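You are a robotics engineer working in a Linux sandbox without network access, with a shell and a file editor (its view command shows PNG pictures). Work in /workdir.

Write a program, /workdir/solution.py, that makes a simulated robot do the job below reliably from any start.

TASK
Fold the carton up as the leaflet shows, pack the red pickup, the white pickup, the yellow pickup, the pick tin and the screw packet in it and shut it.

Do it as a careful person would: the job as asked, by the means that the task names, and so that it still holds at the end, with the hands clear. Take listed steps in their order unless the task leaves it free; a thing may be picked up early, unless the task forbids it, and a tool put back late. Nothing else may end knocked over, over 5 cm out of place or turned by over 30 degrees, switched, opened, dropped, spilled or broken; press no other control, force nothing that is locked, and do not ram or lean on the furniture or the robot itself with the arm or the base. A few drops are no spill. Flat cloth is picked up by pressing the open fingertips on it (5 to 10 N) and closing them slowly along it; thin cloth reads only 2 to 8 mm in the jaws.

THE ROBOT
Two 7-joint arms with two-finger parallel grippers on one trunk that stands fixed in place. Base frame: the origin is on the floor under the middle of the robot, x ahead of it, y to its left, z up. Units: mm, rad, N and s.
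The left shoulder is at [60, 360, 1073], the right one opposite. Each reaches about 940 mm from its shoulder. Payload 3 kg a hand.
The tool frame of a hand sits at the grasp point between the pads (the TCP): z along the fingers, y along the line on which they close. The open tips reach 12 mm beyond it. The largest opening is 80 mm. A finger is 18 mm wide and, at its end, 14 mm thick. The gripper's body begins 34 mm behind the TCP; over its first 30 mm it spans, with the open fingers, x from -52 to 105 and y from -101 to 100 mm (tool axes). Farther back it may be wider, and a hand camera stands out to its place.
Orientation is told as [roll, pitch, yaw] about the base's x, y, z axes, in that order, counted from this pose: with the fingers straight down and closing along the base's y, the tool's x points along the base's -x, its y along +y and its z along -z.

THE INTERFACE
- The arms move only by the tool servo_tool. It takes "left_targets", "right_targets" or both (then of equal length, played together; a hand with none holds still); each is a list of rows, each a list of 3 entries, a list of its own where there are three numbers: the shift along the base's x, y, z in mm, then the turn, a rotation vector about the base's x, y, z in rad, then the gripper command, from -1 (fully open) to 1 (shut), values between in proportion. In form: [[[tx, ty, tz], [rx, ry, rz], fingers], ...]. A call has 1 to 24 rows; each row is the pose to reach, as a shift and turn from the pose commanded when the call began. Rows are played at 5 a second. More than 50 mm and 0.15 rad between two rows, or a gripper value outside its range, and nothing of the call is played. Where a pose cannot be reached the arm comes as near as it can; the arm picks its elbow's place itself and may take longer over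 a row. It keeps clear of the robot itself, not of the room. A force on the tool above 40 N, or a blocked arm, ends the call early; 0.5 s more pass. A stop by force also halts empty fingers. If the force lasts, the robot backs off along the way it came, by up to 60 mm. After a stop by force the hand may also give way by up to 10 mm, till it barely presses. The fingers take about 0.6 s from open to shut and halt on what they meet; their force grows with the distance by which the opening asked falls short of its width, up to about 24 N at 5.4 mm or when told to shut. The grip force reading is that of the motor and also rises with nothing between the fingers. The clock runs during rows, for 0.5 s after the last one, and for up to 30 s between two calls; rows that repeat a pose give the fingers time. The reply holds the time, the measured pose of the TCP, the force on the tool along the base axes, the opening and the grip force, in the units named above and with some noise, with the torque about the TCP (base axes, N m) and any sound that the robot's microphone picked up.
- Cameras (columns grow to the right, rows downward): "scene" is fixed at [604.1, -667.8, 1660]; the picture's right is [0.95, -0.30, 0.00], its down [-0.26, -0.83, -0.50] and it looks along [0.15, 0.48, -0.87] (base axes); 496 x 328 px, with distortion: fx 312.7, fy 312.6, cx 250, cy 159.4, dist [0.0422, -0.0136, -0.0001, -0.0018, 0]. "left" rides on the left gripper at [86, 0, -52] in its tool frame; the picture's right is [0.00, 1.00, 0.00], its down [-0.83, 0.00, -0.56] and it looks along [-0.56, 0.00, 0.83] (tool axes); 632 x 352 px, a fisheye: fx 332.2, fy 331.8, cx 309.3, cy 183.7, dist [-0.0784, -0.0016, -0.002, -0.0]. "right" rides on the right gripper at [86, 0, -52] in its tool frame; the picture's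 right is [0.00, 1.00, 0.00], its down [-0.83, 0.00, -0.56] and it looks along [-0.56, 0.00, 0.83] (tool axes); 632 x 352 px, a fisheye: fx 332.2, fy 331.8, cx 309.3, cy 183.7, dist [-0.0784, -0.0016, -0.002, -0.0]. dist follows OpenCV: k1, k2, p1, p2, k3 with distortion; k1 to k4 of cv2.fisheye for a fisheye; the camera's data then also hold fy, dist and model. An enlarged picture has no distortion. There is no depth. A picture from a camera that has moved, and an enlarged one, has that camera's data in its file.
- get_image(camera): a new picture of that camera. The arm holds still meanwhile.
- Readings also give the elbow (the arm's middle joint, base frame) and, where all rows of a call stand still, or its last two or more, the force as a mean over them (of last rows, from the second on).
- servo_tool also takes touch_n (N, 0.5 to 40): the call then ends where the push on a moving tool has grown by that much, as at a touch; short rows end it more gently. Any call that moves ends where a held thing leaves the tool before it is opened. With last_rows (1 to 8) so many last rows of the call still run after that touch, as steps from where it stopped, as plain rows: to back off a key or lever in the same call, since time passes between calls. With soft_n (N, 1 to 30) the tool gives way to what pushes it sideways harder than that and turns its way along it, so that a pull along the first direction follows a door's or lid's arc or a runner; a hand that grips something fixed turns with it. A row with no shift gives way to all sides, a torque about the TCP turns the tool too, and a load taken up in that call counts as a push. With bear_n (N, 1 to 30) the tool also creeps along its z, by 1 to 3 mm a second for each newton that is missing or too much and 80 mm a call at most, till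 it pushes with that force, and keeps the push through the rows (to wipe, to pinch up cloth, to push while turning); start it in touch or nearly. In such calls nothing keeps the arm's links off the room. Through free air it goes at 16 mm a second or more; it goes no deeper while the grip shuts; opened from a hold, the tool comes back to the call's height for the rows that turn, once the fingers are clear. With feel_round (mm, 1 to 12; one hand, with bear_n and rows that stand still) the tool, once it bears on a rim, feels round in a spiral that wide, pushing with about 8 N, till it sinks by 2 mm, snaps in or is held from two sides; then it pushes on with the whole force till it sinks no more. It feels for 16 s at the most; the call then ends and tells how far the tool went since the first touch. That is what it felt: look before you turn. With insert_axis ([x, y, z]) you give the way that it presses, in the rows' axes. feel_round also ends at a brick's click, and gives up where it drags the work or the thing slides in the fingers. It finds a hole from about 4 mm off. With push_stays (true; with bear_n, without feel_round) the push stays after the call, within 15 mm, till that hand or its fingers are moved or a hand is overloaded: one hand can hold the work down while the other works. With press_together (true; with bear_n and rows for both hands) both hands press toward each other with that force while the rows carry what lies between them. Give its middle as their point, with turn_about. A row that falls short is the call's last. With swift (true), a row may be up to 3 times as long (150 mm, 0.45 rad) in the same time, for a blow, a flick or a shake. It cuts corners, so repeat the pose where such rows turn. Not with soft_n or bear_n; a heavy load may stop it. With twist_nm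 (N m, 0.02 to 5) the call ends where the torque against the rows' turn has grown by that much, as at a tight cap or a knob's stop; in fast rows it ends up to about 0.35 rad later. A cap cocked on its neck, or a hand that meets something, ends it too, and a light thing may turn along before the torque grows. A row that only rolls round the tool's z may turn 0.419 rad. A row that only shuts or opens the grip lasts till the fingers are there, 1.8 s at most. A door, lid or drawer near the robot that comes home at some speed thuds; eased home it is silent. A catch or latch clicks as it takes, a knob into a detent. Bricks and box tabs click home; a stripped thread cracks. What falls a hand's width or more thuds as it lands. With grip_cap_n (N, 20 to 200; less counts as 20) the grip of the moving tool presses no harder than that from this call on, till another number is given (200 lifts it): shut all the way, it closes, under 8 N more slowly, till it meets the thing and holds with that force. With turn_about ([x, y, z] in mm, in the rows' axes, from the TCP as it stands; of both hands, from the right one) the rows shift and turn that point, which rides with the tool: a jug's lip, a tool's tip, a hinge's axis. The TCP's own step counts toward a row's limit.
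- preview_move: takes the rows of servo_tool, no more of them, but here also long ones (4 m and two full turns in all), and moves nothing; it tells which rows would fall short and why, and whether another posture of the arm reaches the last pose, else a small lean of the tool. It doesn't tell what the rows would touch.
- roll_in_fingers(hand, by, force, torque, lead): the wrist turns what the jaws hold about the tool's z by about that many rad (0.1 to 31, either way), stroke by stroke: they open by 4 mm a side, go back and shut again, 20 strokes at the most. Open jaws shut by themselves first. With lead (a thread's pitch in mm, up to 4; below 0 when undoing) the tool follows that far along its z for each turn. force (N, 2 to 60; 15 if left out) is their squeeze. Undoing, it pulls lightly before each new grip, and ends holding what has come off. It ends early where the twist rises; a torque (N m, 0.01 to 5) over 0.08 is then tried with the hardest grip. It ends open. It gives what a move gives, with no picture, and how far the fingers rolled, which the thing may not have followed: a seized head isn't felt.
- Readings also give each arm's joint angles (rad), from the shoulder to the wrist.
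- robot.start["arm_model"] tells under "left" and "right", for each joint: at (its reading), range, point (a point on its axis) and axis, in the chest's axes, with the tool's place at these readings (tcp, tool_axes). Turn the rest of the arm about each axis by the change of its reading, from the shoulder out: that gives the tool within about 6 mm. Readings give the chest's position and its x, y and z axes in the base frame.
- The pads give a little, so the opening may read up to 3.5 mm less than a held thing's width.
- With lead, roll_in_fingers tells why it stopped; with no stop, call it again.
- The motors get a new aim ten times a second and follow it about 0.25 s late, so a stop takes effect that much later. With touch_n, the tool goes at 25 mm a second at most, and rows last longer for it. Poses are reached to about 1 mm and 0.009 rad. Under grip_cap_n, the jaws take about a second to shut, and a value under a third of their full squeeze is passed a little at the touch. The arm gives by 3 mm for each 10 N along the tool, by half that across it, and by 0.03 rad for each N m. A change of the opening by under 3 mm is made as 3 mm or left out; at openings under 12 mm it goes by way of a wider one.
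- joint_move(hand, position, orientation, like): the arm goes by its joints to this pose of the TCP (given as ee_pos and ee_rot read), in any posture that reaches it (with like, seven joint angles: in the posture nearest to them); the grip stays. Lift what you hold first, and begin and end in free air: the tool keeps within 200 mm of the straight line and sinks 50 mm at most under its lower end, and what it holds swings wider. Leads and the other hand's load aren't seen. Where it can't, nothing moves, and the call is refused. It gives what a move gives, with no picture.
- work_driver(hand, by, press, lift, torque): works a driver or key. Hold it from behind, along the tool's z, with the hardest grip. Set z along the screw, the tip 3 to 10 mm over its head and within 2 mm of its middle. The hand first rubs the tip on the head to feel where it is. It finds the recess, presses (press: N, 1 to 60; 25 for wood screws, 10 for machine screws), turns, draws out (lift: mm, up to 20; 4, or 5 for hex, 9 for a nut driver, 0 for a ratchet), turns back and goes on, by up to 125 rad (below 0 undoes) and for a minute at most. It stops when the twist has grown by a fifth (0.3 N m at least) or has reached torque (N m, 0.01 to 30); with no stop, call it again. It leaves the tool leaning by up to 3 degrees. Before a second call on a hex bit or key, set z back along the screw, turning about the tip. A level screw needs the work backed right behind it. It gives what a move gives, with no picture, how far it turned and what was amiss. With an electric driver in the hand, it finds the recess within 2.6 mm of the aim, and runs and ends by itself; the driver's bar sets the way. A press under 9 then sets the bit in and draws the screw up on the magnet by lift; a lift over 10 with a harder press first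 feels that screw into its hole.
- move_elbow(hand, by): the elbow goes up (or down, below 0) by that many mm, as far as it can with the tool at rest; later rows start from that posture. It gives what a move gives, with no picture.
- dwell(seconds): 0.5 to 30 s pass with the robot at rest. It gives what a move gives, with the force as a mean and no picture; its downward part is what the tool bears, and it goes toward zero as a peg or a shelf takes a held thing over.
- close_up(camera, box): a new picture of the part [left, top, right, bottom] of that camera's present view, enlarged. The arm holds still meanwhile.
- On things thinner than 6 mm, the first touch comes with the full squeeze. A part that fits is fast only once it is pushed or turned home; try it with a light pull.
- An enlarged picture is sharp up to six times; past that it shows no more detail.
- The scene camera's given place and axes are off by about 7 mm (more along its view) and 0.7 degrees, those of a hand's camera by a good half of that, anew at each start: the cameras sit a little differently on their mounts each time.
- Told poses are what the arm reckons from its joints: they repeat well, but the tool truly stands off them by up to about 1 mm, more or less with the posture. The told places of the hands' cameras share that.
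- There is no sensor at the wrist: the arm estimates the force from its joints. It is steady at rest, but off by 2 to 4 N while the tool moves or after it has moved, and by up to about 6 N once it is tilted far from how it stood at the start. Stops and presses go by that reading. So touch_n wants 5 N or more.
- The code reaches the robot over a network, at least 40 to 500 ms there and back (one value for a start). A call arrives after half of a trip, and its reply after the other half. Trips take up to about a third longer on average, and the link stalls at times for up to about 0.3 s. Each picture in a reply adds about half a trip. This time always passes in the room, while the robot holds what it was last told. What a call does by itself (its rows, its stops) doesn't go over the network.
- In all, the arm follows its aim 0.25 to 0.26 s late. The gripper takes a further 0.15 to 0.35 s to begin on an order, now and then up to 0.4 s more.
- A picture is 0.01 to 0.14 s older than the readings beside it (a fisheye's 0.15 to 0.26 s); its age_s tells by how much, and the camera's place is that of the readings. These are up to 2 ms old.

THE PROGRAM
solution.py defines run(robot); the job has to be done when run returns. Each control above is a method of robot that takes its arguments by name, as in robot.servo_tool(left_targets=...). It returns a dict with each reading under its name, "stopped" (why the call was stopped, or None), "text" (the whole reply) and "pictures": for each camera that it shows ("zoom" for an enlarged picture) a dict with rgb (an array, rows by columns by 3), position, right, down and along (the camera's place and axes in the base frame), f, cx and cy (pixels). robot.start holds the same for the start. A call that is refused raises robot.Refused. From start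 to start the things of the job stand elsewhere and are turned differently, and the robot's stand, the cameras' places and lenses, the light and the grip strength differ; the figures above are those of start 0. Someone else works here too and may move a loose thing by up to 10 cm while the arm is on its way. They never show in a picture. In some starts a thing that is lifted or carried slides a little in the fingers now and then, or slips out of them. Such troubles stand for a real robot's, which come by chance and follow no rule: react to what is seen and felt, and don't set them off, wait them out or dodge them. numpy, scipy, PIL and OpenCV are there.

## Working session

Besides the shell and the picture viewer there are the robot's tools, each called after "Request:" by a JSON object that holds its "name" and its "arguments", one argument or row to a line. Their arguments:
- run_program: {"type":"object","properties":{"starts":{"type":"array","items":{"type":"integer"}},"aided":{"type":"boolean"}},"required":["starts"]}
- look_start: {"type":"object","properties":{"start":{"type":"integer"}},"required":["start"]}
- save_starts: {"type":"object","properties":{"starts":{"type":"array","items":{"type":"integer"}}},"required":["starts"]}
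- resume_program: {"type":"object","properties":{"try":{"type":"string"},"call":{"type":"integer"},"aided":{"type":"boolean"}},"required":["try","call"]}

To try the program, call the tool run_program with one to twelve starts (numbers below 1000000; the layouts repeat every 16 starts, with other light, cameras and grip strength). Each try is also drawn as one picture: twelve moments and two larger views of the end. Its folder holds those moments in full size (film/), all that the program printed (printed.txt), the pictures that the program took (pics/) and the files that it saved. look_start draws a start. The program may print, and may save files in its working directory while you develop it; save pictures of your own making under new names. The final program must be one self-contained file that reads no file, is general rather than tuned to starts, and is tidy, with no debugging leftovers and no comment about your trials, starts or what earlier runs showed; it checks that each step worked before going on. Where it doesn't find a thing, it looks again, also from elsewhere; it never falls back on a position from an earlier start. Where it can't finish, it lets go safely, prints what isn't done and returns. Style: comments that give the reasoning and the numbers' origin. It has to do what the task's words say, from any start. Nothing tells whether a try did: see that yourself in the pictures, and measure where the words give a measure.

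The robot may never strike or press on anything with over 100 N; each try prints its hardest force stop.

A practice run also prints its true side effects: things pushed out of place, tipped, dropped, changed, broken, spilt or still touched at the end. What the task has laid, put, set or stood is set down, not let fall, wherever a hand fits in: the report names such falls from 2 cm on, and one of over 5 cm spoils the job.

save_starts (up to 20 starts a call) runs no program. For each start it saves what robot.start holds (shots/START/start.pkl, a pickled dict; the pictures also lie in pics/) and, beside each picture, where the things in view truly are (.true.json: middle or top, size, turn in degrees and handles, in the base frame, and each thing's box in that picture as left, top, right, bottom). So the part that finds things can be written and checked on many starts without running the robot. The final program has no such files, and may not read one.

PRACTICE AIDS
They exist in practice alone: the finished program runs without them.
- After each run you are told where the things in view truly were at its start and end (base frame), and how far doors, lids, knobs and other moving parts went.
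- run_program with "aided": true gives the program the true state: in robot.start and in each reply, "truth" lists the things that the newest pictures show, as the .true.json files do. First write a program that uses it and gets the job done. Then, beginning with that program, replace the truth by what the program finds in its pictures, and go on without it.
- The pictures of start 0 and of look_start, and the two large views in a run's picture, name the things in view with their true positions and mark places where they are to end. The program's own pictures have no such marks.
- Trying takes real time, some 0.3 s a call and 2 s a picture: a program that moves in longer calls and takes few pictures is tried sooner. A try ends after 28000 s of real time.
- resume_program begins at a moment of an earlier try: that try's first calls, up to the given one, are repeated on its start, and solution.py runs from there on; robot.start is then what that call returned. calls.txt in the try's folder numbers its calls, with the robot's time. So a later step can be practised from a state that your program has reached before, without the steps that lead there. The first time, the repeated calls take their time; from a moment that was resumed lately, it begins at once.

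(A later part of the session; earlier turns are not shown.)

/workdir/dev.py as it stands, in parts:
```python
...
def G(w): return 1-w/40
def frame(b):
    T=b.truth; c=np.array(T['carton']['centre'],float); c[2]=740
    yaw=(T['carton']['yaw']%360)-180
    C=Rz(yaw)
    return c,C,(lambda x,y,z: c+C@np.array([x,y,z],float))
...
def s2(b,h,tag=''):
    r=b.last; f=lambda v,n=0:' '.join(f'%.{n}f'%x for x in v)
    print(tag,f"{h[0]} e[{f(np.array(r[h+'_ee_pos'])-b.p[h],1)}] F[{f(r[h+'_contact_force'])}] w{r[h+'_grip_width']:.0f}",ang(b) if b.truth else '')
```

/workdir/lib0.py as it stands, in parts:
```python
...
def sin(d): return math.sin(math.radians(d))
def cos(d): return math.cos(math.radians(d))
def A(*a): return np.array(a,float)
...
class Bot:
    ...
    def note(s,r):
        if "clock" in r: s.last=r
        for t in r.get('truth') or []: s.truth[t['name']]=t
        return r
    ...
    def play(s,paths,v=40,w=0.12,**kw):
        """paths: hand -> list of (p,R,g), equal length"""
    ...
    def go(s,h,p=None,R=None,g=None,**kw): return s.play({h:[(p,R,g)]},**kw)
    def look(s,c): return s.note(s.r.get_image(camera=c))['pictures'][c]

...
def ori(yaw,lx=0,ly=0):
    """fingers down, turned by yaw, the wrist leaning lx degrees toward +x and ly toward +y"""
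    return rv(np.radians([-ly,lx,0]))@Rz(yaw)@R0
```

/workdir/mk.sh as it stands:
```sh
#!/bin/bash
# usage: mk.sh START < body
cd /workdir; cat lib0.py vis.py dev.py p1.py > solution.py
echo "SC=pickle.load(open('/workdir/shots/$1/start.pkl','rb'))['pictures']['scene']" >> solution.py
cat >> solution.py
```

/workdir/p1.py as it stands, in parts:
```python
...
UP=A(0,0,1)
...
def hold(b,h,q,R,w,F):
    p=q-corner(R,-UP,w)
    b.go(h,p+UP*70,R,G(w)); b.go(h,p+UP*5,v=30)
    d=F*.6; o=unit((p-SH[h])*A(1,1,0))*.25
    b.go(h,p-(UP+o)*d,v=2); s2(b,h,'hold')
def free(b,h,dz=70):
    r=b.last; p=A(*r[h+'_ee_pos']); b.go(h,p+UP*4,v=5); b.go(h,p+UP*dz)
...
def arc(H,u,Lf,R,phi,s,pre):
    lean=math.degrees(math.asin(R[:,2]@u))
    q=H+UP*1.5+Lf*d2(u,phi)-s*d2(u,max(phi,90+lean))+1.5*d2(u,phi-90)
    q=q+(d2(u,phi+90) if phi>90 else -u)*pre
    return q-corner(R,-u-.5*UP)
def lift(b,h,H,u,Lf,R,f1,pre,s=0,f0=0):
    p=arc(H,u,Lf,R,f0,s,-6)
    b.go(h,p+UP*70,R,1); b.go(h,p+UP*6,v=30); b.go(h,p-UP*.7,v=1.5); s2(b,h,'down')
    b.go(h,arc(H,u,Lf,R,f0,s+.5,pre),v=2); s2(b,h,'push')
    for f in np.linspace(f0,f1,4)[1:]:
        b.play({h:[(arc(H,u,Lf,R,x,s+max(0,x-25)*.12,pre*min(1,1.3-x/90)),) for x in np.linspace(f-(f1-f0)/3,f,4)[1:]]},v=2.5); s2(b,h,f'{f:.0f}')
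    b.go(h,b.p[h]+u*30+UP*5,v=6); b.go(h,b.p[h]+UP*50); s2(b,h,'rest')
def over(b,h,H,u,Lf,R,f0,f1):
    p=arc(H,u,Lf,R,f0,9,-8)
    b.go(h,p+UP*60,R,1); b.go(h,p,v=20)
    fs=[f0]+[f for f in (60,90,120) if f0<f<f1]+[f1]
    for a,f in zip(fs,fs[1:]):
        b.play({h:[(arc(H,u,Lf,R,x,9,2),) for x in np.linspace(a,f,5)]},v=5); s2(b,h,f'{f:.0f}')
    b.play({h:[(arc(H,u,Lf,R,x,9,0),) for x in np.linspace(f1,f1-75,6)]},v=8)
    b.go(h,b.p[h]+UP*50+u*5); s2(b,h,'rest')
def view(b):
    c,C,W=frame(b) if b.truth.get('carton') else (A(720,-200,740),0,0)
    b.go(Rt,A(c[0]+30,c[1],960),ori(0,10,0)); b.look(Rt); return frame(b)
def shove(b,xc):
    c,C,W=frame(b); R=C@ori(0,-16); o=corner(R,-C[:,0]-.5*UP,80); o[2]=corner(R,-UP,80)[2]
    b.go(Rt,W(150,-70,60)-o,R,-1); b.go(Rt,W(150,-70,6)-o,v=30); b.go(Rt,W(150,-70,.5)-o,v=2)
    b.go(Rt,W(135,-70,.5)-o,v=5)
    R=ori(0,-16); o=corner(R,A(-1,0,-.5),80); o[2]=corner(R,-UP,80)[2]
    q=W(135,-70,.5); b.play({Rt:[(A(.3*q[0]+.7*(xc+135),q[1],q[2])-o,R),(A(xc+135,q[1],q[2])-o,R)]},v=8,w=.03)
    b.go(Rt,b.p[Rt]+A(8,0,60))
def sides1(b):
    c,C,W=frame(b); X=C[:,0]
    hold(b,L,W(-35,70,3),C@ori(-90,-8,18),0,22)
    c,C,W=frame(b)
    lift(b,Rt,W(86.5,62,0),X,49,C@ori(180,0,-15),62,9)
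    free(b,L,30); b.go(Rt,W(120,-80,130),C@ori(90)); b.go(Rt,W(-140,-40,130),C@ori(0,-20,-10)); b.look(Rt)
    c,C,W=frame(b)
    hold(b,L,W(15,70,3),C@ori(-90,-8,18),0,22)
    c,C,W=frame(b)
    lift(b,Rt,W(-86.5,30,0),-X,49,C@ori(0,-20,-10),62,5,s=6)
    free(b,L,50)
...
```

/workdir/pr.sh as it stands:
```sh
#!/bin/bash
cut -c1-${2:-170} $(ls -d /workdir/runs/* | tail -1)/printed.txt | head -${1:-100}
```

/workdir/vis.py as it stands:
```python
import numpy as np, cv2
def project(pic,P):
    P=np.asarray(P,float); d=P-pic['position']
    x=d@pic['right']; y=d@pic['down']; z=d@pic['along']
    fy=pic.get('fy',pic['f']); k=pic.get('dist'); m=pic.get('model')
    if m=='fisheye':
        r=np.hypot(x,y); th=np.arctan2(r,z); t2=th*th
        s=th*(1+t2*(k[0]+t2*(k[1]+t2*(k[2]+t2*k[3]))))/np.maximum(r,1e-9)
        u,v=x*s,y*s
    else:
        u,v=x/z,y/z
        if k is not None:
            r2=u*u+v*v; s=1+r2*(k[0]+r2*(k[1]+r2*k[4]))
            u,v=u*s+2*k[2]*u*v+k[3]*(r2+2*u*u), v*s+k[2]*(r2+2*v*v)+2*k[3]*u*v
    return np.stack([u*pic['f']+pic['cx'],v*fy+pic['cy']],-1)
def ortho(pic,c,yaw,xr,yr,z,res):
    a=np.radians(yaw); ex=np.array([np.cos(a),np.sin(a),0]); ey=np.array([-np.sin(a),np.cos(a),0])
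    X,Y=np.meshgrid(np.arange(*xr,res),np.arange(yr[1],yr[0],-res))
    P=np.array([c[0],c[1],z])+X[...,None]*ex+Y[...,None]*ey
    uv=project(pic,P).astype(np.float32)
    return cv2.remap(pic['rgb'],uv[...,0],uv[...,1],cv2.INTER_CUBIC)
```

Request:
{"name": "resume_program", "arguments": {
  "try": "023_start8",
  "call": 66,
  "aided": true
}}

```text
start 8: the program ran to its end; ended at 210 s after 18 calls; force stops 0; side effects: px box inner is still touched; picture: runs/024_start8/film.png
truly, at the start (base frame, mm): carton middle [721.0, -164.0, 741.0], turned 173.0 degrees; red pickup middle [840.0, 157.0, 758.0], turned -94.0 degrees; carton inside top [720.0, -166.0, 743.0], turned 173.0 degrees; white pickup middle [781.0, 157.0, 758.0], turned -103.0 degrees; yellow pickup middle [723.0, 157.0, 758.0], turned -96.0 degrees; pick tin middle [656.0, 213.0, 757.0], turned -88.0 degrees; screw packet middle [645.0, 133.0, 757.0], turned -104.0 degrees; carton right side middle [610.0, -150.0, 741.0], turned to 0.0 degrees (shut 90.0, open 0.0); grey t-shirt middle [715.0, 456.0, 781.0], its own corners (two of the hem, then the upper outer ends) [[579.0, 500.0, 742.0], [715.0, 474.0, 741.0], [629.0, 379.0, 743.0], [645.0, 534.0, 741.0]], the middle of its top edge [854.0, 447.0, 749.0], 13% lying open; carton right back ear middle [596.0, -259.0, 741.0], turned to 0.0 degrees (shut 90.0, open 0.0); carton back wall middle [706.0, -274.0, 741.0], turned to -0.0 degrees (shut 90.0, open 0.0); carton right front ear middle [625.0, -38.0, 741.0], turned to -0.0 degrees (shut 90.0, open 0.0); carton front wall middle [735.0, -54.0, 741.0], turned to -0.0 degrees (shut 90.0, open 0.0); carton wall top middle [739.0, -26.0, 741.0], turned to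 -0.0 degrees (shut 90.0, open 0.0); carton left side middle [831.0, -178.0, 741.0], turned to 0.0 degrees (shut 90.0, open 0.0); carton inner wall middle [742.0, 1.0, 741.0], turned to -0.0 degrees (shut 90.0, open 0.0)
truly, at the end (base frame, mm): carton middle [630.0, -169.0, 742.0], turned 178.0 degrees; red pickup middle [840.0, 157.0, 758.0], turned -94.0 degrees; carton inside top [630.0, -171.0, 743.0], turned 178.0 degrees; white pickup middle [781.0, 157.0, 758.0], turned -103.0 degrees; yellow pickup middle [723.0, 157.0, 758.0], turned -96.0 degrees; pick tin middle [656.0, 213.0, 757.0], turned -88.0 degrees; screw packet middle [645.0, 133.0, 757.0], turned -104.0 degrees; carton inner wall middle [635.0, -3.0, 741.0], turned to 0.6 degrees (shut 90.0, open 0.0); carton wall top middle [634.0, -30.0, 741.0], turned to -0.5 degrees (shut 90.0, open 0.0); carton front wall middle [633.0, -58.0, 742.0], turned to -0.0 degrees (shut 90.0, open 0.0); carton left side middle [716.0, -172.0, 766.0], turned to 91.1 degrees (shut 90.0, open 0.0); carton left front ear middle [733.0, -64.0, 766.0], turned to -27.6 degrees (shut 90.0, open 0.0); carton right front ear middle [539.0, -54.0, 765.0], turned to -0.9 degrees (shut 90.0, open 0.0); carton left back ear middle [725.0, -280.0, 766.0], turned to -27.8 degrees (shut 90.0, open 0.0); carton right side middle [535.0, -166.0, 765.0], turned to 71.3 degrees (shut 90.0, open 0.0); packing board middle [735.0, 161.0, 744.0], turned -98.0 degrees
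truly, parts that move: carton right side turns from 90 (shut) to 0 (open) degrees: 0 at the start, 0 to 137.8 on the way, 71.3 at the end; carton right back ear turns from 90 (shut) to 0 (open) degrees: 0 at the start, -2.3 to 0 on the way, -1 at the end; carton back wall turns from 90 (shut) to 0 (open) degrees: -0 at the start, -0.1 to 0.1 on the way, 0.1 at the end; carton right front ear turns from 90 (shut) to 0 (open) degrees: -0 at the start, -2.3 to -0 on the way, -0.9 at the end; carton front wall turns from 90 (shut) to 0 (open) degrees: -0 at the start, -0.5 to 1.3 on the way, -0 at the end; carton wall top turns from 90 (shut) to 0 (open) degrees: -0 at the start, -0.5 to 0.6 on the way, -0.5 at the end; carton left side turns from 90 (shut) to 0 (open) degrees: 0 at the start, -0.1 to 155.1 on the way, 91.1 at the end; carton inner wall turns from 90 (shut) to 0 (open) degrees: -0 at the start, -0 to 0.8 on the way, 0.6 at the end
120 r e[0.4 -0.2 1.0] F[3 -2 2] w0 LFE=-1 LS=120 RS=71 LBE=-1 | 630 -170 742 y178 t0
dwell r e[0.4 -0.2 0.9] F[3 -1 2] w0 LFE=-1 LS=120 RS=71 | 630 -170 742 y178 t0
rest r e[-0.4 -0.4 -0.2] F[-0 -1 1] w0 LFE=-1 LS=71 RS=71 | 630 -170 742 y178 t0
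145 r e[2.0 -0.5 4.2] F[4 -1 8] w0 LFE=-3 LS=138 RS=71 LBE=-3 | 630 -170 741 y178 t0
dwell r e[1.2 -0.5 3.1] F[3 -1 6] w0 LFE=-9 LS=140 RS=71 LBE=-9 | 630 -169 741 y178 t0
rest r e[-0.3 -0.2 -0.4] F[-1 -2 0] w0 LS=83 RS=71 | 630 -169 742 y178 t0
165 r e[4.7 -0.3 12.7] F[6 -2 21] w0 LFE=-8 LS=142 RS=71 LBE=-8 | 630 -169 741 y178 t0
dwell r e[3.3 -0.4 10.8] F[4 -2 18] w0 LFE=-20 LS=146 RS=71 LBE=-21 | 630 -169 741 y178 t0
rest r e[-0.4 -0.4 -0.1] F[0 -2 0] w0 LFE=-8 LS=86 RS=71 LBE=-8 | 630 -169 742 y178 t0
178 r e[3.6 0.1 17.5] F[-4 -0 32] w0 LFE=-21 LS=147 RS=71 LBE=-21 | 630 -169 741 y178 t0
dwell r e[1.9 -0.0 13.3] F[-4 -1 25] w0 LFE=-50 LS=155 RS=71 LBE=-50 | 630 -169 741 y178 t0
rest r e[0.2 -0.4 -0.1] F[1 -1 1] w0 LFE=-28 LS=91 RS=71 LBE=-28 | 630 -169 742 y178 t0
dwell r e[-0.2 -0.2 0.0] F[0 -1 1] w0 LFE=-28 LS=91 RS=71 LBE=-28 | 630 -169 742 y178 t0
```

```bash
cd /workdir
python - <<'E'
s=open('p1.py').read()
a=s.index('def over('); b=s.index('def view(')
s=s[:a]+'''def over(b,h,H,u,Lf,R,f0,f1):
    p=arc(H,u,Lf,R,f0,9,-8)
    b.go(h,p+UP*60,R,1); b.go(h,p,v=20)
    b.play({h:[(arc(H,u,Lf,R,x,9,2),) for x in np.linspace(f0,f1,14)]},v=5); b.note(b.r.dwell(seconds=3)); s2(b,h,f'{f1:.0f}')
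    b.play({h:[(arc(H,u,Lf,R,x,9,0),) for x in np.linspace(f1,f1-75,6)]},v=10)
    b.go(h,b.p[h]+UP*50+u*5); s2(b,h,'rest')
'''+s[b:s.index('def sides1')]+'''def sides(b,F=146):
    c,C,W=frame(b); X=C[:,0]
    hold(b,L,W(-35,70,3),C@ori(-90,-8,18),0,22)
    c,C,W=frame(b)
    lift(b,Rt,W(86.5,62,0),X,49,C@ori(180,0,-15),62,9)
    free(b,L,30)
    b.go(Rt,W(125,20,110),C@ori(90,0,-15),1)
    hold(b,L,W(0,160,3),C@ori(-90,0,8),80,22)
    for sg,n in((1,'left'),(-1,'right')):
        b.go(Rt,W(sg*125,40,110),C@ori(90,0,-15),1); b.look(Rt)
        c,C,W=frame(b)
        over(b,Rt,W(sg*86.5,55,0),sg*C[:,0],49,C@ori(90,0,-15),b.truth[f'carton {n} side']['now'],F)
def ear(b,sg,fy,F):
    c,C,W=frame(b); R=C@ori(90,0,-15 if fy>0 else 0); h=Rt
    d=lambda t:C@A(-sg*sin(t),fy*cos(t),0)
    P=np.array([R@A(x,y,z) for x in(-9,9) for y in(-13.6,13.6) for z in(-5,12.6)])
    def at(t,pre=0):
        n=d(t+90); k=np.exp(P@n/1.5); o=(P*k[:,None]).sum(0)/k.sum(); o=o+n*((P@n).max()-o@n)
        p=W(sg*90,fy*83,0)+d(t)*40+n*(pre-1.5)-o; p[2]=740+40; return p
    b.go(h,at(0,-10)+UP*50,R,1); b.go(h,at(0,-10),v=20)
    for a,f in((0,45),(45,90),(90,F)):
        b.play({h:[(at(t),) for t in np.linspace(a,f,7)]},v=6); s2(b,h,f'{f}')
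    b.note(b.r.dwell(seconds=3)); s2(b,h,'dw')
    b.play({h:[(at(t),) for t in np.linspace(F,70,7)]},v=10); b.go(h,b.p[h]+UP*50); s2(b,h,'rest')
def ears(b,F=150):
    for sg in(-1,1):
        c,C,W=frame(b)
        free(b,L,15); hold(b,L,W(-40*sg,178,3),C@ori(-90,0,8),0,18)
        b.look(Rt)
        for fy in(1,-1): ear(b,sg,fy,F)
'''
s=s.replace("b.go(h,p+UP*70,R,G(w))","b.go(h,A(*p[:2],max(p[2]+15,b.p[h][2])),R,G(w))")
open('p1.py','w').write(s)
E
./mk.sh 8 <<'E'
def run(robot):
    b=Bot(robot)
    view(b); shove(b,630); view(b)
    b.go(Rt,A(780,-200,900),ori(90,0,-10))
    sides(b); print('calls'); ears(b); b.go(Rt,frame(b)[0]+A(0,-20,170),ori(90,0,-10)); b.look(Rt)
E
```

```text
(no output)
```

Request:
{"name": "run_program", "arguments": {
  "starts": [8],
  "aided": true
}}

```text
start 8: the program ran to its end; ended at 208 s after 94 calls; force stops 0; side effects: px box inner is still touched; picture: runs/025_start8/film.png
truly, at the start (base frame, mm): carton middle [721.0, -164.0, 741.0], turned 173.0 degrees; red pickup middle [840.0, 157.0, 758.0], turned -94.0 degrees; carton inside top [720.0, -166.0, 743.0], turned 173.0 degrees; white pickup middle [781.0, 157.0, 758.0], turned -103.0 degrees; yellow pickup middle [723.0, 157.0, 758.0], turned -96.0 degrees; pick tin middle [656.0, 213.0, 757.0], turned -88.0 degrees; screw packet middle [645.0, 133.0, 757.0], turned -104.0 degrees; carton right side middle [610.0, -150.0, 741.0], turned to 0.0 degrees (shut 90.0, open 0.0); grey t-shirt middle [715.0, 456.0, 781.0], its own corners (two of the hem, then the upper outer ends) [[579.0, 500.0, 742.0], [715.0, 474.0, 741.0], [629.0, 379.0, 743.0], [645.0, 534.0, 741.0]], the middle of its top edge [854.0, 447.0, 749.0], 13% lying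 open; carton right back ear middle [596.0, -259.0, 741.0], turned to 0.0 degrees (shut 90.0, open 0.0); carton back wall middle [706.0, -274.0, 741.0], turned to -0.0 degrees (shut 90.0, open 0.0); carton right front ear middle [625.0, -38.0, 741.0], turned to -0.0 degrees (shut 90.0, open 0.0); carton front wall middle [735.0, -54.0, 741.0], turned to -0.0 degrees (shut 90.0, open 0.0); carton wall top middle [739.0, -26.0, 741.0], turned to -0.0 degrees (shut 90.0, open 0.0); carton left side middle [831.0, -178.0, 741.0], turned to 0.0 degrees (shut 90.0, open 0.0); carton inner wall middle [742.0, 1.0, 741.0], turned to -0.0 degrees (shut 90.0, open 0.0)
truly, at the end (base frame, mm): carton middle [627.0, -201.0, 742.0], turned 174.0 degrees; red pickup middle [840.0, 157.0, 758.0], turned -94.0 degrees; carton inside top [627.0, -202.0, 743.0], turned 174.0 degrees; white pickup middle [781.0, 157.0, 758.0], turned -103.0 degrees; yellow pickup middle [723.0, 157.0, 758.0], turned -96.0 degrees; pick tin middle [656.0, 213.0, 757.0], turned -88.0 degrees; screw packet middle [645.0, 133.0, 757.0], turned -104.0 degrees; carton inner wall middle [645.0, -35.0, 741.0], turned to 0.2 degrees (shut 90.0, open 0.0); carton wall top middle [642.0, -62.0, 741.0], turned to -0.2 degrees (shut 90.0, open 0.0); carton front wall middle [639.0, -90.0, 742.0], turned to -0.0 degrees (shut 90.0, open 0.0); carton right front ear middle [550.0, -79.0, 766.0], turned to 5.6 degrees (shut 90.0, open 0.0); carton left front ear middle [725.0, -99.0, 767.0], turned to 11.6 degrees (shut 90.0, open 0.0); carton left back ear middle [683.0, -293.0, 772.0], turned to 84.8 degrees (shut 90.0, open 0.0); carton right back ear middle [552.0, -279.0, 772.0], turned to 83.7 degrees (shut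 90.0, open 0.0); carton left side middle [719.0, -211.0, 765.0], turned to 76.1 degrees (shut 90.0, open 0.0); carton right side middle [535.0, -190.0, 765.0], turned to 75.9 degrees (shut 90.0, open 0.0)
truly, parts that move: carton right side turns from 90 (shut) to 0 (open) degrees: 0 at the start, 0 to 141.3 on the way, 75.9 at the end; carton right back ear turns from 90 (shut) to 0 (open) degrees: 0 at the start, -10.8 to 146.4 on the way, 83.7 at the end; carton back wall turns from 90 (shut) to 0 (open) degrees: -0 at the start, -1.3 to 0.2 on the way, 0 at the end; carton right front ear turns from 90 (shut) to 0 (open) degrees: -0 at the start, -10.6 to 12.7 on the way, 5.6 at the end; carton front wall turns from 90 (shut) to 0 (open) degrees: -0 at the start, -8.5 to 0.3 on the way, -0 at the end; carton wall top turns from 90 (shut) to 0 (open) degrees: -0 at the start, -0.6 to 4.1 on the way, -0.2 at the end; carton left side turns from 90 (shut) to 0 (open) degrees: 0 at the start, -0.1 to 140.7 on the way, 76.1 at the end; carton inner wall turns from 90 (shut) to 0 (open) degrees: -0 at the start, -0 to 2.5 on the way, 0.2 at the end
h, approached as far as the arm can: row 3 (row 3: the arm would meet the other arm; short by 11.0 mm and 0.0 rad)']
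   note: ['right hand out of reach, approached as far as the arm can: row 1 (row 1: the arm would meet the other arm; short by 5.0 mm and 0.0 rad)']
45 r e[0.0 0.0 0.0] F[0 -2 2] w0 RS=80 LS=81 | 629 -169 742 y178 t0
   note: ['right hand out of reach, approached as far as the arm can: row 1 (row 1: the arm would meet the other arm; short by 6.0 mm and 0.0 rad)']
90 r e[0.0 0.0 0.0] F[0 -2 2] w0 RS=80 LS=81 | 629 -169 742 y178 t0
150 r e[0.2 1.6 1.1] F[-2 3 2] w0 RS=92 RBE=-1 RFE=10 LS=80 | 703 -172 742 y-162 t0
dw r e[0.2 1.5 1.1] F[-2 2 2] w0 RS=92 RBE=-1 RFE=10 LS=80 | 703 -172 742 y-162 t0
   note: ['right hand out of reach, approached as far as the arm can: row 2 (row 2: the arm would meet the other arm; short by 24.0 mm and 0.0 rad)']
rest r e[0.0 0.0 0.0] F[-0 0 1] w0 RS=81 RBE=-1 RFE=6 LS=80 | 704 -171 742 y-161 t0
45 r e[0.4 -1.2 1.3] F[-1 -4 2] w0 RS=95 RBE=35 RFE=6 LS=80 | 704 -171 742 y-161 t0
90 r e[-0.5 -0.0 0.5] F[0 -2 1] w0 RS=91 RBE=89 RFE=6 LS=80 | 704 -171 742 y-161 t0
150 r e[0.3 0.2 0.1] F[1 -1 1] w0 RS=77 RBE=146 RFE=6 LS=80 | 704 -171 742 y-161 t0
dw r e[0.3 0.1 0.1] F[1 -0 1] w0 RS=77 RBE=146 RFE=6 LS=80 | 704 -171 742 y-161 t0
rest r e[-0.3 -0.2 -0.1] F[0 -1 -1] w0 RS=76 RBE=84 RFE=6 LS=80 | 704 -171 742 y-161 t0
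hold l e[1.4 -0.9 10.4] F[-1 1 18] w0 RS=76 RBE=84 RFE=6 LS=80 | 704 -171 742 y-161 t0
   note: ['the right forearm leant on something, up to 11 N']
45 r e[0.1 1.3 1.4] F[3 4 3] w0 RS=76 RBE=84 RFE=6 FW=-6 WT=2 LS=109 IW=2 LFE=20 | 700 -174 744 y-163 t1
90 r e[1.5 1.2 2.5] F[6 4 4] w0 RS=76 RBE=84 RFE=6 FW=-8 WT=4 LS=109 IW=2 LFE=27 | 657 -195 744 y-177 t2
150 r e[-0.3 -0.5 0.2] F[-1 0 1] w0 RS=76 RBE=84 RFE=6 LS=89 LFE=15 | 628 -201 742 y174 t0
dw r e[-0.0 -0.5 0.3] F[-0 1 1] w0 RS=76 RBE=84 RFE=6 LS=88 LFE=15 | 628 -201 742 y174 t0
rest r e[-0.7 -0.9 -0.3] F[0 0 -0] w0 RS=76 RBE=84 RFE=6 LS=81 LFE=12 | 628 -201 742 y174 t0
45 r e[0.1 -1.2 1.1] F[3 -3 0] w0 RS=76 RBE=84 BW=-1 RFE=6 LS=95 LFE=12 LBE=35 | 627 -201 742 y174 t0
90 r e[0.1 -0.3 0.7] F[1 -0 0] w0 RS=76 RBE=84 RFE=6 LS=90 LFE=12 LBE=88 | 627 -201 742 y174 t0
150 r e[-0.6 0.1 0.1] F[0 -2 1] w0 RS=76 RBE=84 RFE=6 LS=77 LFE=12 LBE=148 | 627 -201 742 y174 t0
dw r e[-0.5 0.0 0.2] F[0 -1 1] w0 RS=76 RBE=84 RFE=6 LS=77 LFE=12 LBE=147 | 627 -201 742 y174 t0
rest r e[0.5 -0.2 0.1] F[1 -1 -1] w0 RS=76 RBE=84 RFE=6 LS=76 LFE=12 LBE=85 | 627 -201 742 y174 t0
```

```bash
cd /workdir; ./pr.sh 14; python mont.py - '*' '-4:' 2 1
```

```text
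hold l e[1.8 -1.5 11.2] F[-1 0 17] w0  | 630 -168 741 y178 t0
down r e[-1.0 0.3 0.7] F[1 -2 1] w0  | 630 -168 741 y178 t0
push r e[5.3 -2.1 3.0] F[14 -2 0] w0 LS=2 | 627 -169 741 y178 t0
21 r e[3.5 -2.0 0.9] F[13 -2 -1] w0 LS=22 | 627 -169 741 y178 t0
41 r e[2.4 -1.8 2.0] F[8 -2 1] w0 LS=42 | 627 -169 741 y178 t0
62 r e[2.6 -1.8 2.8] F[9 -3 4] w0 LS=60 | 627 -169 741 y178 t0
rest r e[0.6 0.4 -0.2] F[0 -2 -0] w0 LS=27 | 627 -169 741 y178 t0
hold l e[2.1 -1.0 12.7] F[-0 2 22] w80 LS=27 | 627 -169 742 y178 t0
146 r e[2.1 0.0 3.3] F[7 0 6] w0 LS=141 LFE=-9 LBE=-10 | 627 -169 741 y177 t0
rest r e[-0.8 -0.2 0.4] F[-1 -1 -0] w0 LS=81 | 627 -169 742 y177 t0
146 r e[-0.2 -0.1 2.6] F[-4 0 8] w0 RS=141 RBE=-11 RFE=-11 LS=81 | 630 -169 741 y178 t0
rest r e[-0.6 0.3 -0.4] F[1 -1 0] w0 RS=80 LS=81 | 630 -169 742 y178 t0
calls
hold l e[1.4 -0.7 10.5] F[-3 4 15] w0 RS=80 LS=81 | 629 -169 742 y178 t0
runs/025_start8 4
```

View /workdir/v/a.png

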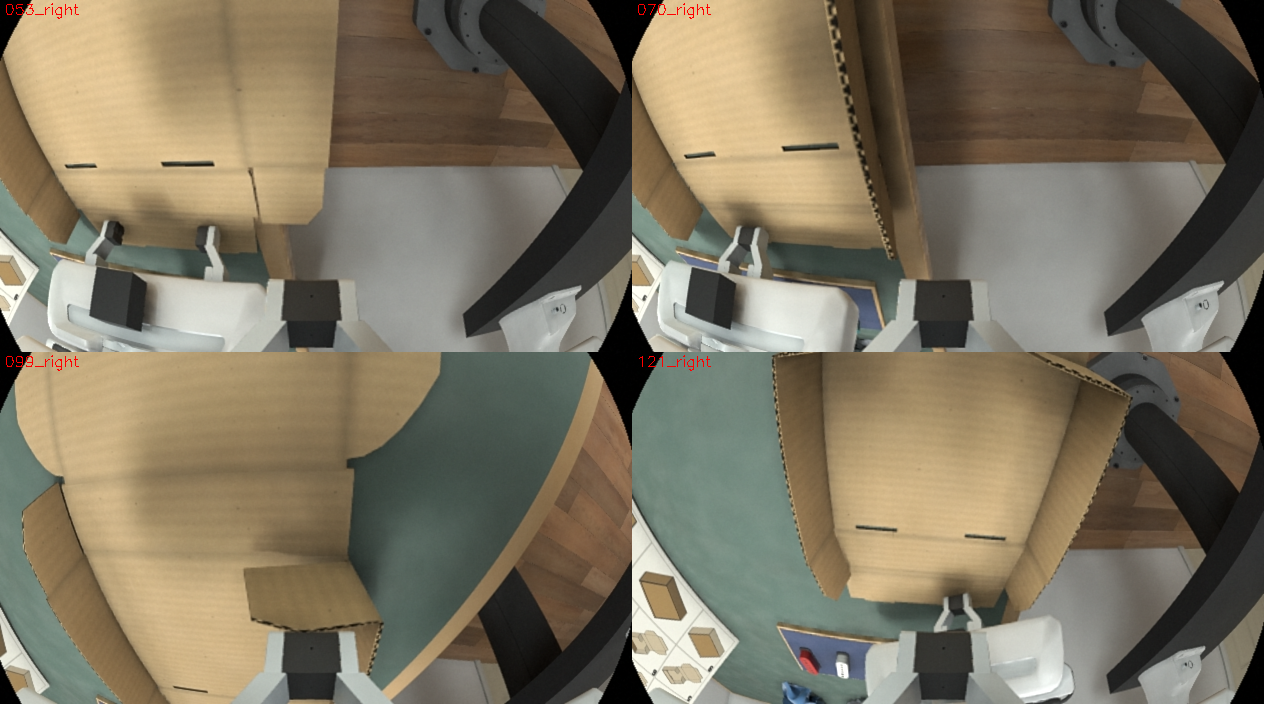

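```bash
cd /workdir; ls; cat lib0.py; cat dev.py; cat p1.py; cat mk.sh
```

```text
coll.py
dev.py
kin.py
lib0.py
m.py
m2.py
m3.py
m4.py
m5.py
mk.sh
mont.py
p1.py
pics
pr.sh
runs
shots
solution.py
start0
v
vis.py
import json, time, pickle, math
import numpy as np, cv2
from scipy.spatial.transform import Rotation as Rot
R0=np.diag([-1.,1.,-1.])
def rot_of(rpy): return Rot.from_euler('xyz',rpy).as_matrix()@R0
def rpy_of(R): return Rot.from_matrix(R@R0).as_euler('xyz')
def rv(v): return Rot.from_rotvec(v).as_matrix()
def vr(R): return Rot.from_matrix(R).as_rotvec()
def Rz(d): return rv([0,0,math.radians(d)])
def Ry(d): return rv([0,math.radians(d),0])
def Rx(d): return rv([math.radians(d),0,0])
def sin(d): return math.sin(math.radians(d))
def cos(d): return math.cos(math.radians(d))
def A(*a): return np.array(a,float)
L,Rt='left','right'
class Bot:
    def __init__(s,robot):
        s.r=robot; s.last=robot.start; s.p={}; s.R={}; s.g={}; s.truth={}
        for h in('left','right'):
            s.sync(h); w=s.last[h+'_grip_width']; s.g[h]=1 if w<1 else max(-1,1-w/40)
        s.note(robot.start); s.log={}
        import glob
        for f in sorted(glob.glob('/workdir/runs/*/state.pkl'),reverse=True) if s.last['clock']>0 else []:
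            try: d=pickle.load(open(f,'rb'))
            except Exception: continue
            if s.key() in d: s.p,s.R,s.g,tr=d[s.key()]; s.truth={**tr,**s.truth}; print('state from',f); break
    def key(s): return (s.last['clock'],tuple(s.last['left_ee_pos']),tuple(s.last['right_ee_pos']))
    def save(s):
        s.log[s.key()]=(dict(s.p),dict(s.R),dict(s.g),dict(s.truth)); pickle.dump(s.log,open('state.pkl','wb'))
    def note(s,r):
        if "clock" in r: s.last=r
        for t in r.get('truth') or []: s.truth[t['name']]=t
        return r
    def sync(s,h):
        s.p[h]=np.array(s.last[h+'_ee_pos'],float); s.R[h]=rot_of(s.last[h+'_ee_rot'])
    def play(s,paths,v=40,w=0.12,**kw):
        """paths: hand -> list of (p,R,g), equal length"""
        cur={h:(s.p[h],s.R[h],s.g[h]) for h in paths}; rows={h:[] for h in paths}
        for i in range(len(next(iter(paths.values())))):
            nx={}
            for h in paths:
                p,R,g=(list(paths[h][i])+[None,None])[:3]
                nx[h]=(cur[h][0] if p is None else np.array(p,float),cur[h][1] if R is None else R,cur[h][2] if g is None else g)
            d={h:nx[h][0]-cur[h][0] for h in paths}; a={h:vr(nx[h][1]@cur[h][1].T) for h in paths}
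            n=max(1,max(int(np.ceil(max(np.linalg.norm(d[h])/v,np.linalg.norm(a[h])/w)-1e-6)) for h in paths))
            for h in paths: rows[h]+=[(cur[h][0]+d[h]*k/n,rv(a[h]*k/n)@cur[h][1],nx[h][2]) for k in range(1,n+1)]
            cur=nx
        N=len(rows[h]); i=0
        while i<N:
            m=min(24,N-i)
            for h in paths:
                while m>1 and max(np.linalg.norm(vr(R@s.R[h].T)) for p,R,g in rows[h][i:i+m])>2.6: m-=1
            r=s.note(s.r.servo_tool(**{h+'_targets':[[list(p-s.p[h]),list(vr(R@s.R[h].T)),float(g)] for p,R,g in rows[h][i:i+m]] for h in paths},**kw)); i+=m
            for h in paths: s.p[h],s.R[h],s.g[h]=rows[h][i-1]
            if r['stopped']:
                print('   stopped:',r['stopped'][:200])
                for h in paths: s.sync(h)
                s.save(); return r
            ex=[l for l in r['text'].split('\n') if not l.startswith(('clock','left_','right_','chest','left joints','right joints','stops so far'))]
            if ex:
                print('   note:',ex)
                if 'out of reach' in r['text'] or 'short by' in r['text']:
                    for h in paths: s.sync(h)
                    s.save(); return r
            s.save()
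        return r
    def go(s,h,p=None,R=None,g=None,**kw): return s.play({h:[(p,R,g)]},**kw)
    def look(s,c): return s.note(s.r.get_image(camera=c))['pictures'][c]

def low(R,w=0):
    """offset of the lowest fingertip corner(s) from the TCP"""
    P=np.array([R@A(x,y*(w/2+13.6),12.6) for x in(-9,9) for y in(-1,1)])
    return P[P[:,2]<P[:,2].min()+.3].mean(0)
def ori(yaw,lx=0,ly=0):
    """fingers down, turned by yaw, the wrist leaning lx degrees toward +x and ly toward +y"""
    return rv(np.radians([-ly,lx,0]))@Rz(yaw)@R0
def ang(b,*names):
    sh=lambda n:''.join(w[0] for w in n.split()[1:]).upper()
    return ' '.join("%s=%.0f"%(sh(n),t["now"]) for n,t in b.truth.items() if 'now' in t and (abs(t['now'])>1))+" | %d %d %d y%d t%d"%(*b.truth['carton']['centre'],b.truth['carton']['yaw'],b.truth['carton']['tilt'])
def st(b,hs,tag=''):
    r=b.last
    if isinstance(hs,str): hs=[hs]
    print(tag,r['clock'],*[f"{h[0]}{r[h+'_ee_pos']} e{(np.array(r[h+'_ee_pos'])-b.p[h]).round(1).tolist()} F{r[h+'_contact_force']} w{r[h+'_grip_width']}" for h in hs],ang(b) if b.truth else '')
def G(w): return 1-w/40
def frame(b):
    T=b.truth; c=np.array(T['carton']['centre'],float); c[2]=740
    yaw=(T['carton']['yaw']%360)-180
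    C=Rz(yaw)
    return c,C,(lambda x,y,z: c+C@np.array([x,y,z],float))
def zoom(b,q,half=200):
    sc=b.r.start['pictures']['scene'] if 'scene' in b.r.start.get('pictures',{}) else SC
    u,v=project(sc,q); k=sc['f']*half/np.linalg.norm(q-sc['position'])
    box=[max(0,u-1.5*k),max(0,v-k),min(496,u+1.5*k),min(328,v+k)]
    return b.note(b.r.close_up(camera='scene',box=[int(x) for x in box]))
def sc_pose(H,u,side,a,tau,w,press):
    """scissor pose: holder finger's outer corner at u=-a on the panel; tau tilt (deg); side=+1: tool y along u"""
    t=tau+math.degrees(0.03*press*(w/2+13.6)/1000)*0
    z=A(0,0,1); ey=u*cos(t)+z*sin(t); ez=u*sin(t)-z*cos(t)
    R=np.array([np.cross(side*ey,ez),side*ey,ez]).T
    p=H-u*a+z*(3-press*0.62)+ey*(w/2+13.6)-ez*12.6
    rad=p-A(60,-360,0); rad[2]=0; p=p-rad/np.linalg.norm(rad)*press*0.62*0.25
    return p,R,G(w)
def sc_solve(a,Lf,phi,s):
    E=A(Lf*cos(phi)+1.5*sin(phi)+a,Lf*sin(phi)-1.5*cos(phi)-1.5); D=np.linalg.norm(E)
    tau=math.degrees(math.atan2(E[1],E[0])-math.asin(s/D))
    return tau,math.sqrt(D*D-s*s)-13.6
def s2(b,h,tag=''):
    r=b.last; f=lambda v,n=0:' '.join(f'%.{n}f'%x for x in v)
    print(tag,f"{h[0]} e[{f(np.array(r[h+'_ee_pos'])-b.p[h],1)}] F[{f(r[h+'_contact_force'])}] w{r[h+'_grip_width']:.0f}",ang(b) if b.truth else '')
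SH={L:A(60,360,0),Rt:A(60,-360,0)}
UP=A(0,0,1)
def unit(v): return v/np.linalg.norm(v)
def corner(R,toward,w=0):
    """offset from the TCP of the fingertip corner that leads in a direction"""
    P=np.array([R@A(x,y*(w/2+13.6),12.6) for x in(-9,9) for y in(-1,1)]); s=P@toward
    return P[s>s.max()-.3].mean(0)
def hold(b,h,q,R,w,F):
    p=q-corner(R,-UP,w)
    b.go(h,A(*p[:2],max(p[2]+15,b.p[h][2])),R,G(w)); b.go(h,p+UP*5,v=30)
    d=F*.6; o=unit((p-SH[h])*A(1,1,0))*.25
    b.go(h,p-(UP+o)*d,v=2); s2(b,h,'hold')
def free(b,h,dz=70):
    r=b.last; p=A(*r[h+'_ee_pos']); b.go(h,p+UP*4,v=5); b.go(h,p+UP*dz)
def d2(u,phi): return u*cos(phi)+UP*sin(phi)
def arc(H,u,Lf,R,phi,s,pre):
    lean=math.degrees(math.asin(R[:,2]@u))
    q=H+UP*1.5+Lf*d2(u,phi)-s*d2(u,max(phi,90+lean))+1.5*d2(u,phi-90)
    q=q+(d2(u,phi+90) if phi>90 else -u)*pre
    return q-corner(R,-u-.5*UP)
def lift(b,h,H,u,Lf,R,f1,pre,s=0,f0=0):
    p=arc(H,u,Lf,R,f0,s,-6)
    b.go(h,p+UP*70,R,1); b.go(h,p+UP*6,v=30); b.go(h,p-UP*.7,v=1.5); s2(b,h,'down')
    b.go(h,arc(H,u,Lf,R,f0,s+.5,pre),v=2); s2(b,h,'push')
    for f in np.linspace(f0,f1,4)[1:]:
        b.play({h:[(arc(H,u,Lf,R,x,s+max(0,x-25)*.12,pre*min(1,1.3-x/90)),) for x in np.linspace(f-(f1-f0)/3,f,4)[1:]]},v=2.5); s2(b,h,f'{f:.0f}')
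    b.go(h,b.p[h]+u*30+UP*5,v=6); b.go(h,b.p[h]+UP*50); s2(b,h,'rest')
def over(b,h,H,u,Lf,R,f0,f1):
    p=arc(H,u,Lf,R,f0,9,-8)
    b.go(h,p+UP*60,R,1); b.go(h,p,v=20)
    b.play({h:[(arc(H,u,Lf,R,x,9,2),) for x in np.linspace(f0,f1,14)]},v=5); b.note(b.r.dwell(seconds=3)); s2(b,h,f'{f1:.0f}')
    b.play({h:[(arc(H,u,Lf,R,x,9,0),) for x in np.linspace(f1,f1-75,6)]},v=10)
    b.go(h,b.p[h]+UP*50+u*5); s2(b,h,'rest')
def view(b):
    c,C,W=frame(b) if b.truth.get('carton') else (A(720,-200,740),0,0)
    b.go(Rt,A(c[0]+30,c[1],960),ori(0,10,0)); b.look(Rt); return frame(b)
def shove(b,xc):
    c,C,W=frame(b); R=C@ori(0,-16); o=corner(R,-C[:,0]-.5*UP,80); o[2]=corner(R,-UP,80)[2]
    b.go(Rt,W(150,-70,60)-o,R,-1); b.go(Rt,W(150,-70,6)-o,v=30); b.go(Rt,W(150,-70,.5)-o,v=2)
    b.go(Rt,W(135,-70,.5)-o,v=5)
    R=ori(0,-16); o=corner(R,A(-1,0,-.5),80); o[2]=corner(R,-UP,80)[2]
    q=W(135,-70,.5); b.play({Rt:[(A(.3*q[0]+.7*(xc+135),q[1],q[2])-o,R),(A(xc+135,q[1],q[2])-o,R)]},v=8,w=.03)
    b.go(Rt,b.p[Rt]+A(8,0,60))
def sides(b,F=146):
    c,C,W=frame(b); X=C[:,0]
    hold(b,L,W(-35,70,3),C@ori(-90,-8,18),0,22)
    c,C,W=frame(b)
    lift(b,Rt,W(86.5,62,0),X,49,C@ori(180,0,-15),62,9)
    free(b,L,30)
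    b.go(Rt,W(125,20,110),C@ori(90,0,-15),1)
    hold(b,L,W(0,160,3),C@ori(-90,0,8),80,22)
    for sg,n in((1,'left'),(-1,'right')):
        b.go(Rt,W(sg*125,40,110),C@ori(90,0,-15),1); b.look(Rt)
        c,C,W=frame(b)
        over(b,Rt,W(sg*86.5,55,0),sg*C[:,0],49,C@ori(90,0,-15),b.truth[f'carton {n} side']['now'],F)
def ear(b,sg,fy,F):
    c,C,W=frame(b); R=C@ori(90,0,-15 if fy>0 else 0); h=Rt
    d=lambda t:C@A(-sg*sin(t),fy*cos(t),0)
    P=np.array([R@A(x,y,z) for x in(-9,9) for y in(-13.6,13.6) for z in(-5,12.6)])
    def at(t,pre=0):
        n=d(t+90); k=np.exp(P@n/1.5); o=(P*k[:,None]).sum(0)/k.sum(); o=o+n*((P@n).max()-o@n)
        p=W(sg*90,fy*83,0)+d(t)*40+n*(pre-1.5)-o; p[2]=740+40; return p
    b.go(h,at(0,-10)+UP*50,R,1); b.go(h,at(0,-10),v=20)
    for a,f in((0,45),(45,90),(90,F)):
        b.play({h:[(at(t),) for t in np.linspace(a,f,7)]},v=6); s2(b,h,f'{f}')
    b.note(b.r.dwell(seconds=3)); s2(b,h,'dw')
    b.play({h:[(at(t),) for t in np.linspace(F,70,7)]},v=10); b.go(h,b.p[h]+UP*50); s2(b,h,'rest')
def ears(b,F=150):
    for sg in(-1,1):
        c,C,W=frame(b)
        free(b,L,15); hold(b,L,W(-40*sg,178,3),C@ori(-90,0,8),0,18)
        b.look(Rt)
        for fy in(1,-1): ear(b,sg,fy,F)
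#!/bin/bash
# usage: mk.sh START < body
cd /workdir; cat lib0.py vis.py dev.py p1.py > solution.py
echo "SC=pickle.load(open('/workdir/shots/$1/start.pkl','rb'))['pictures']['scene']" >> solution.py
cat >> solution.py
```

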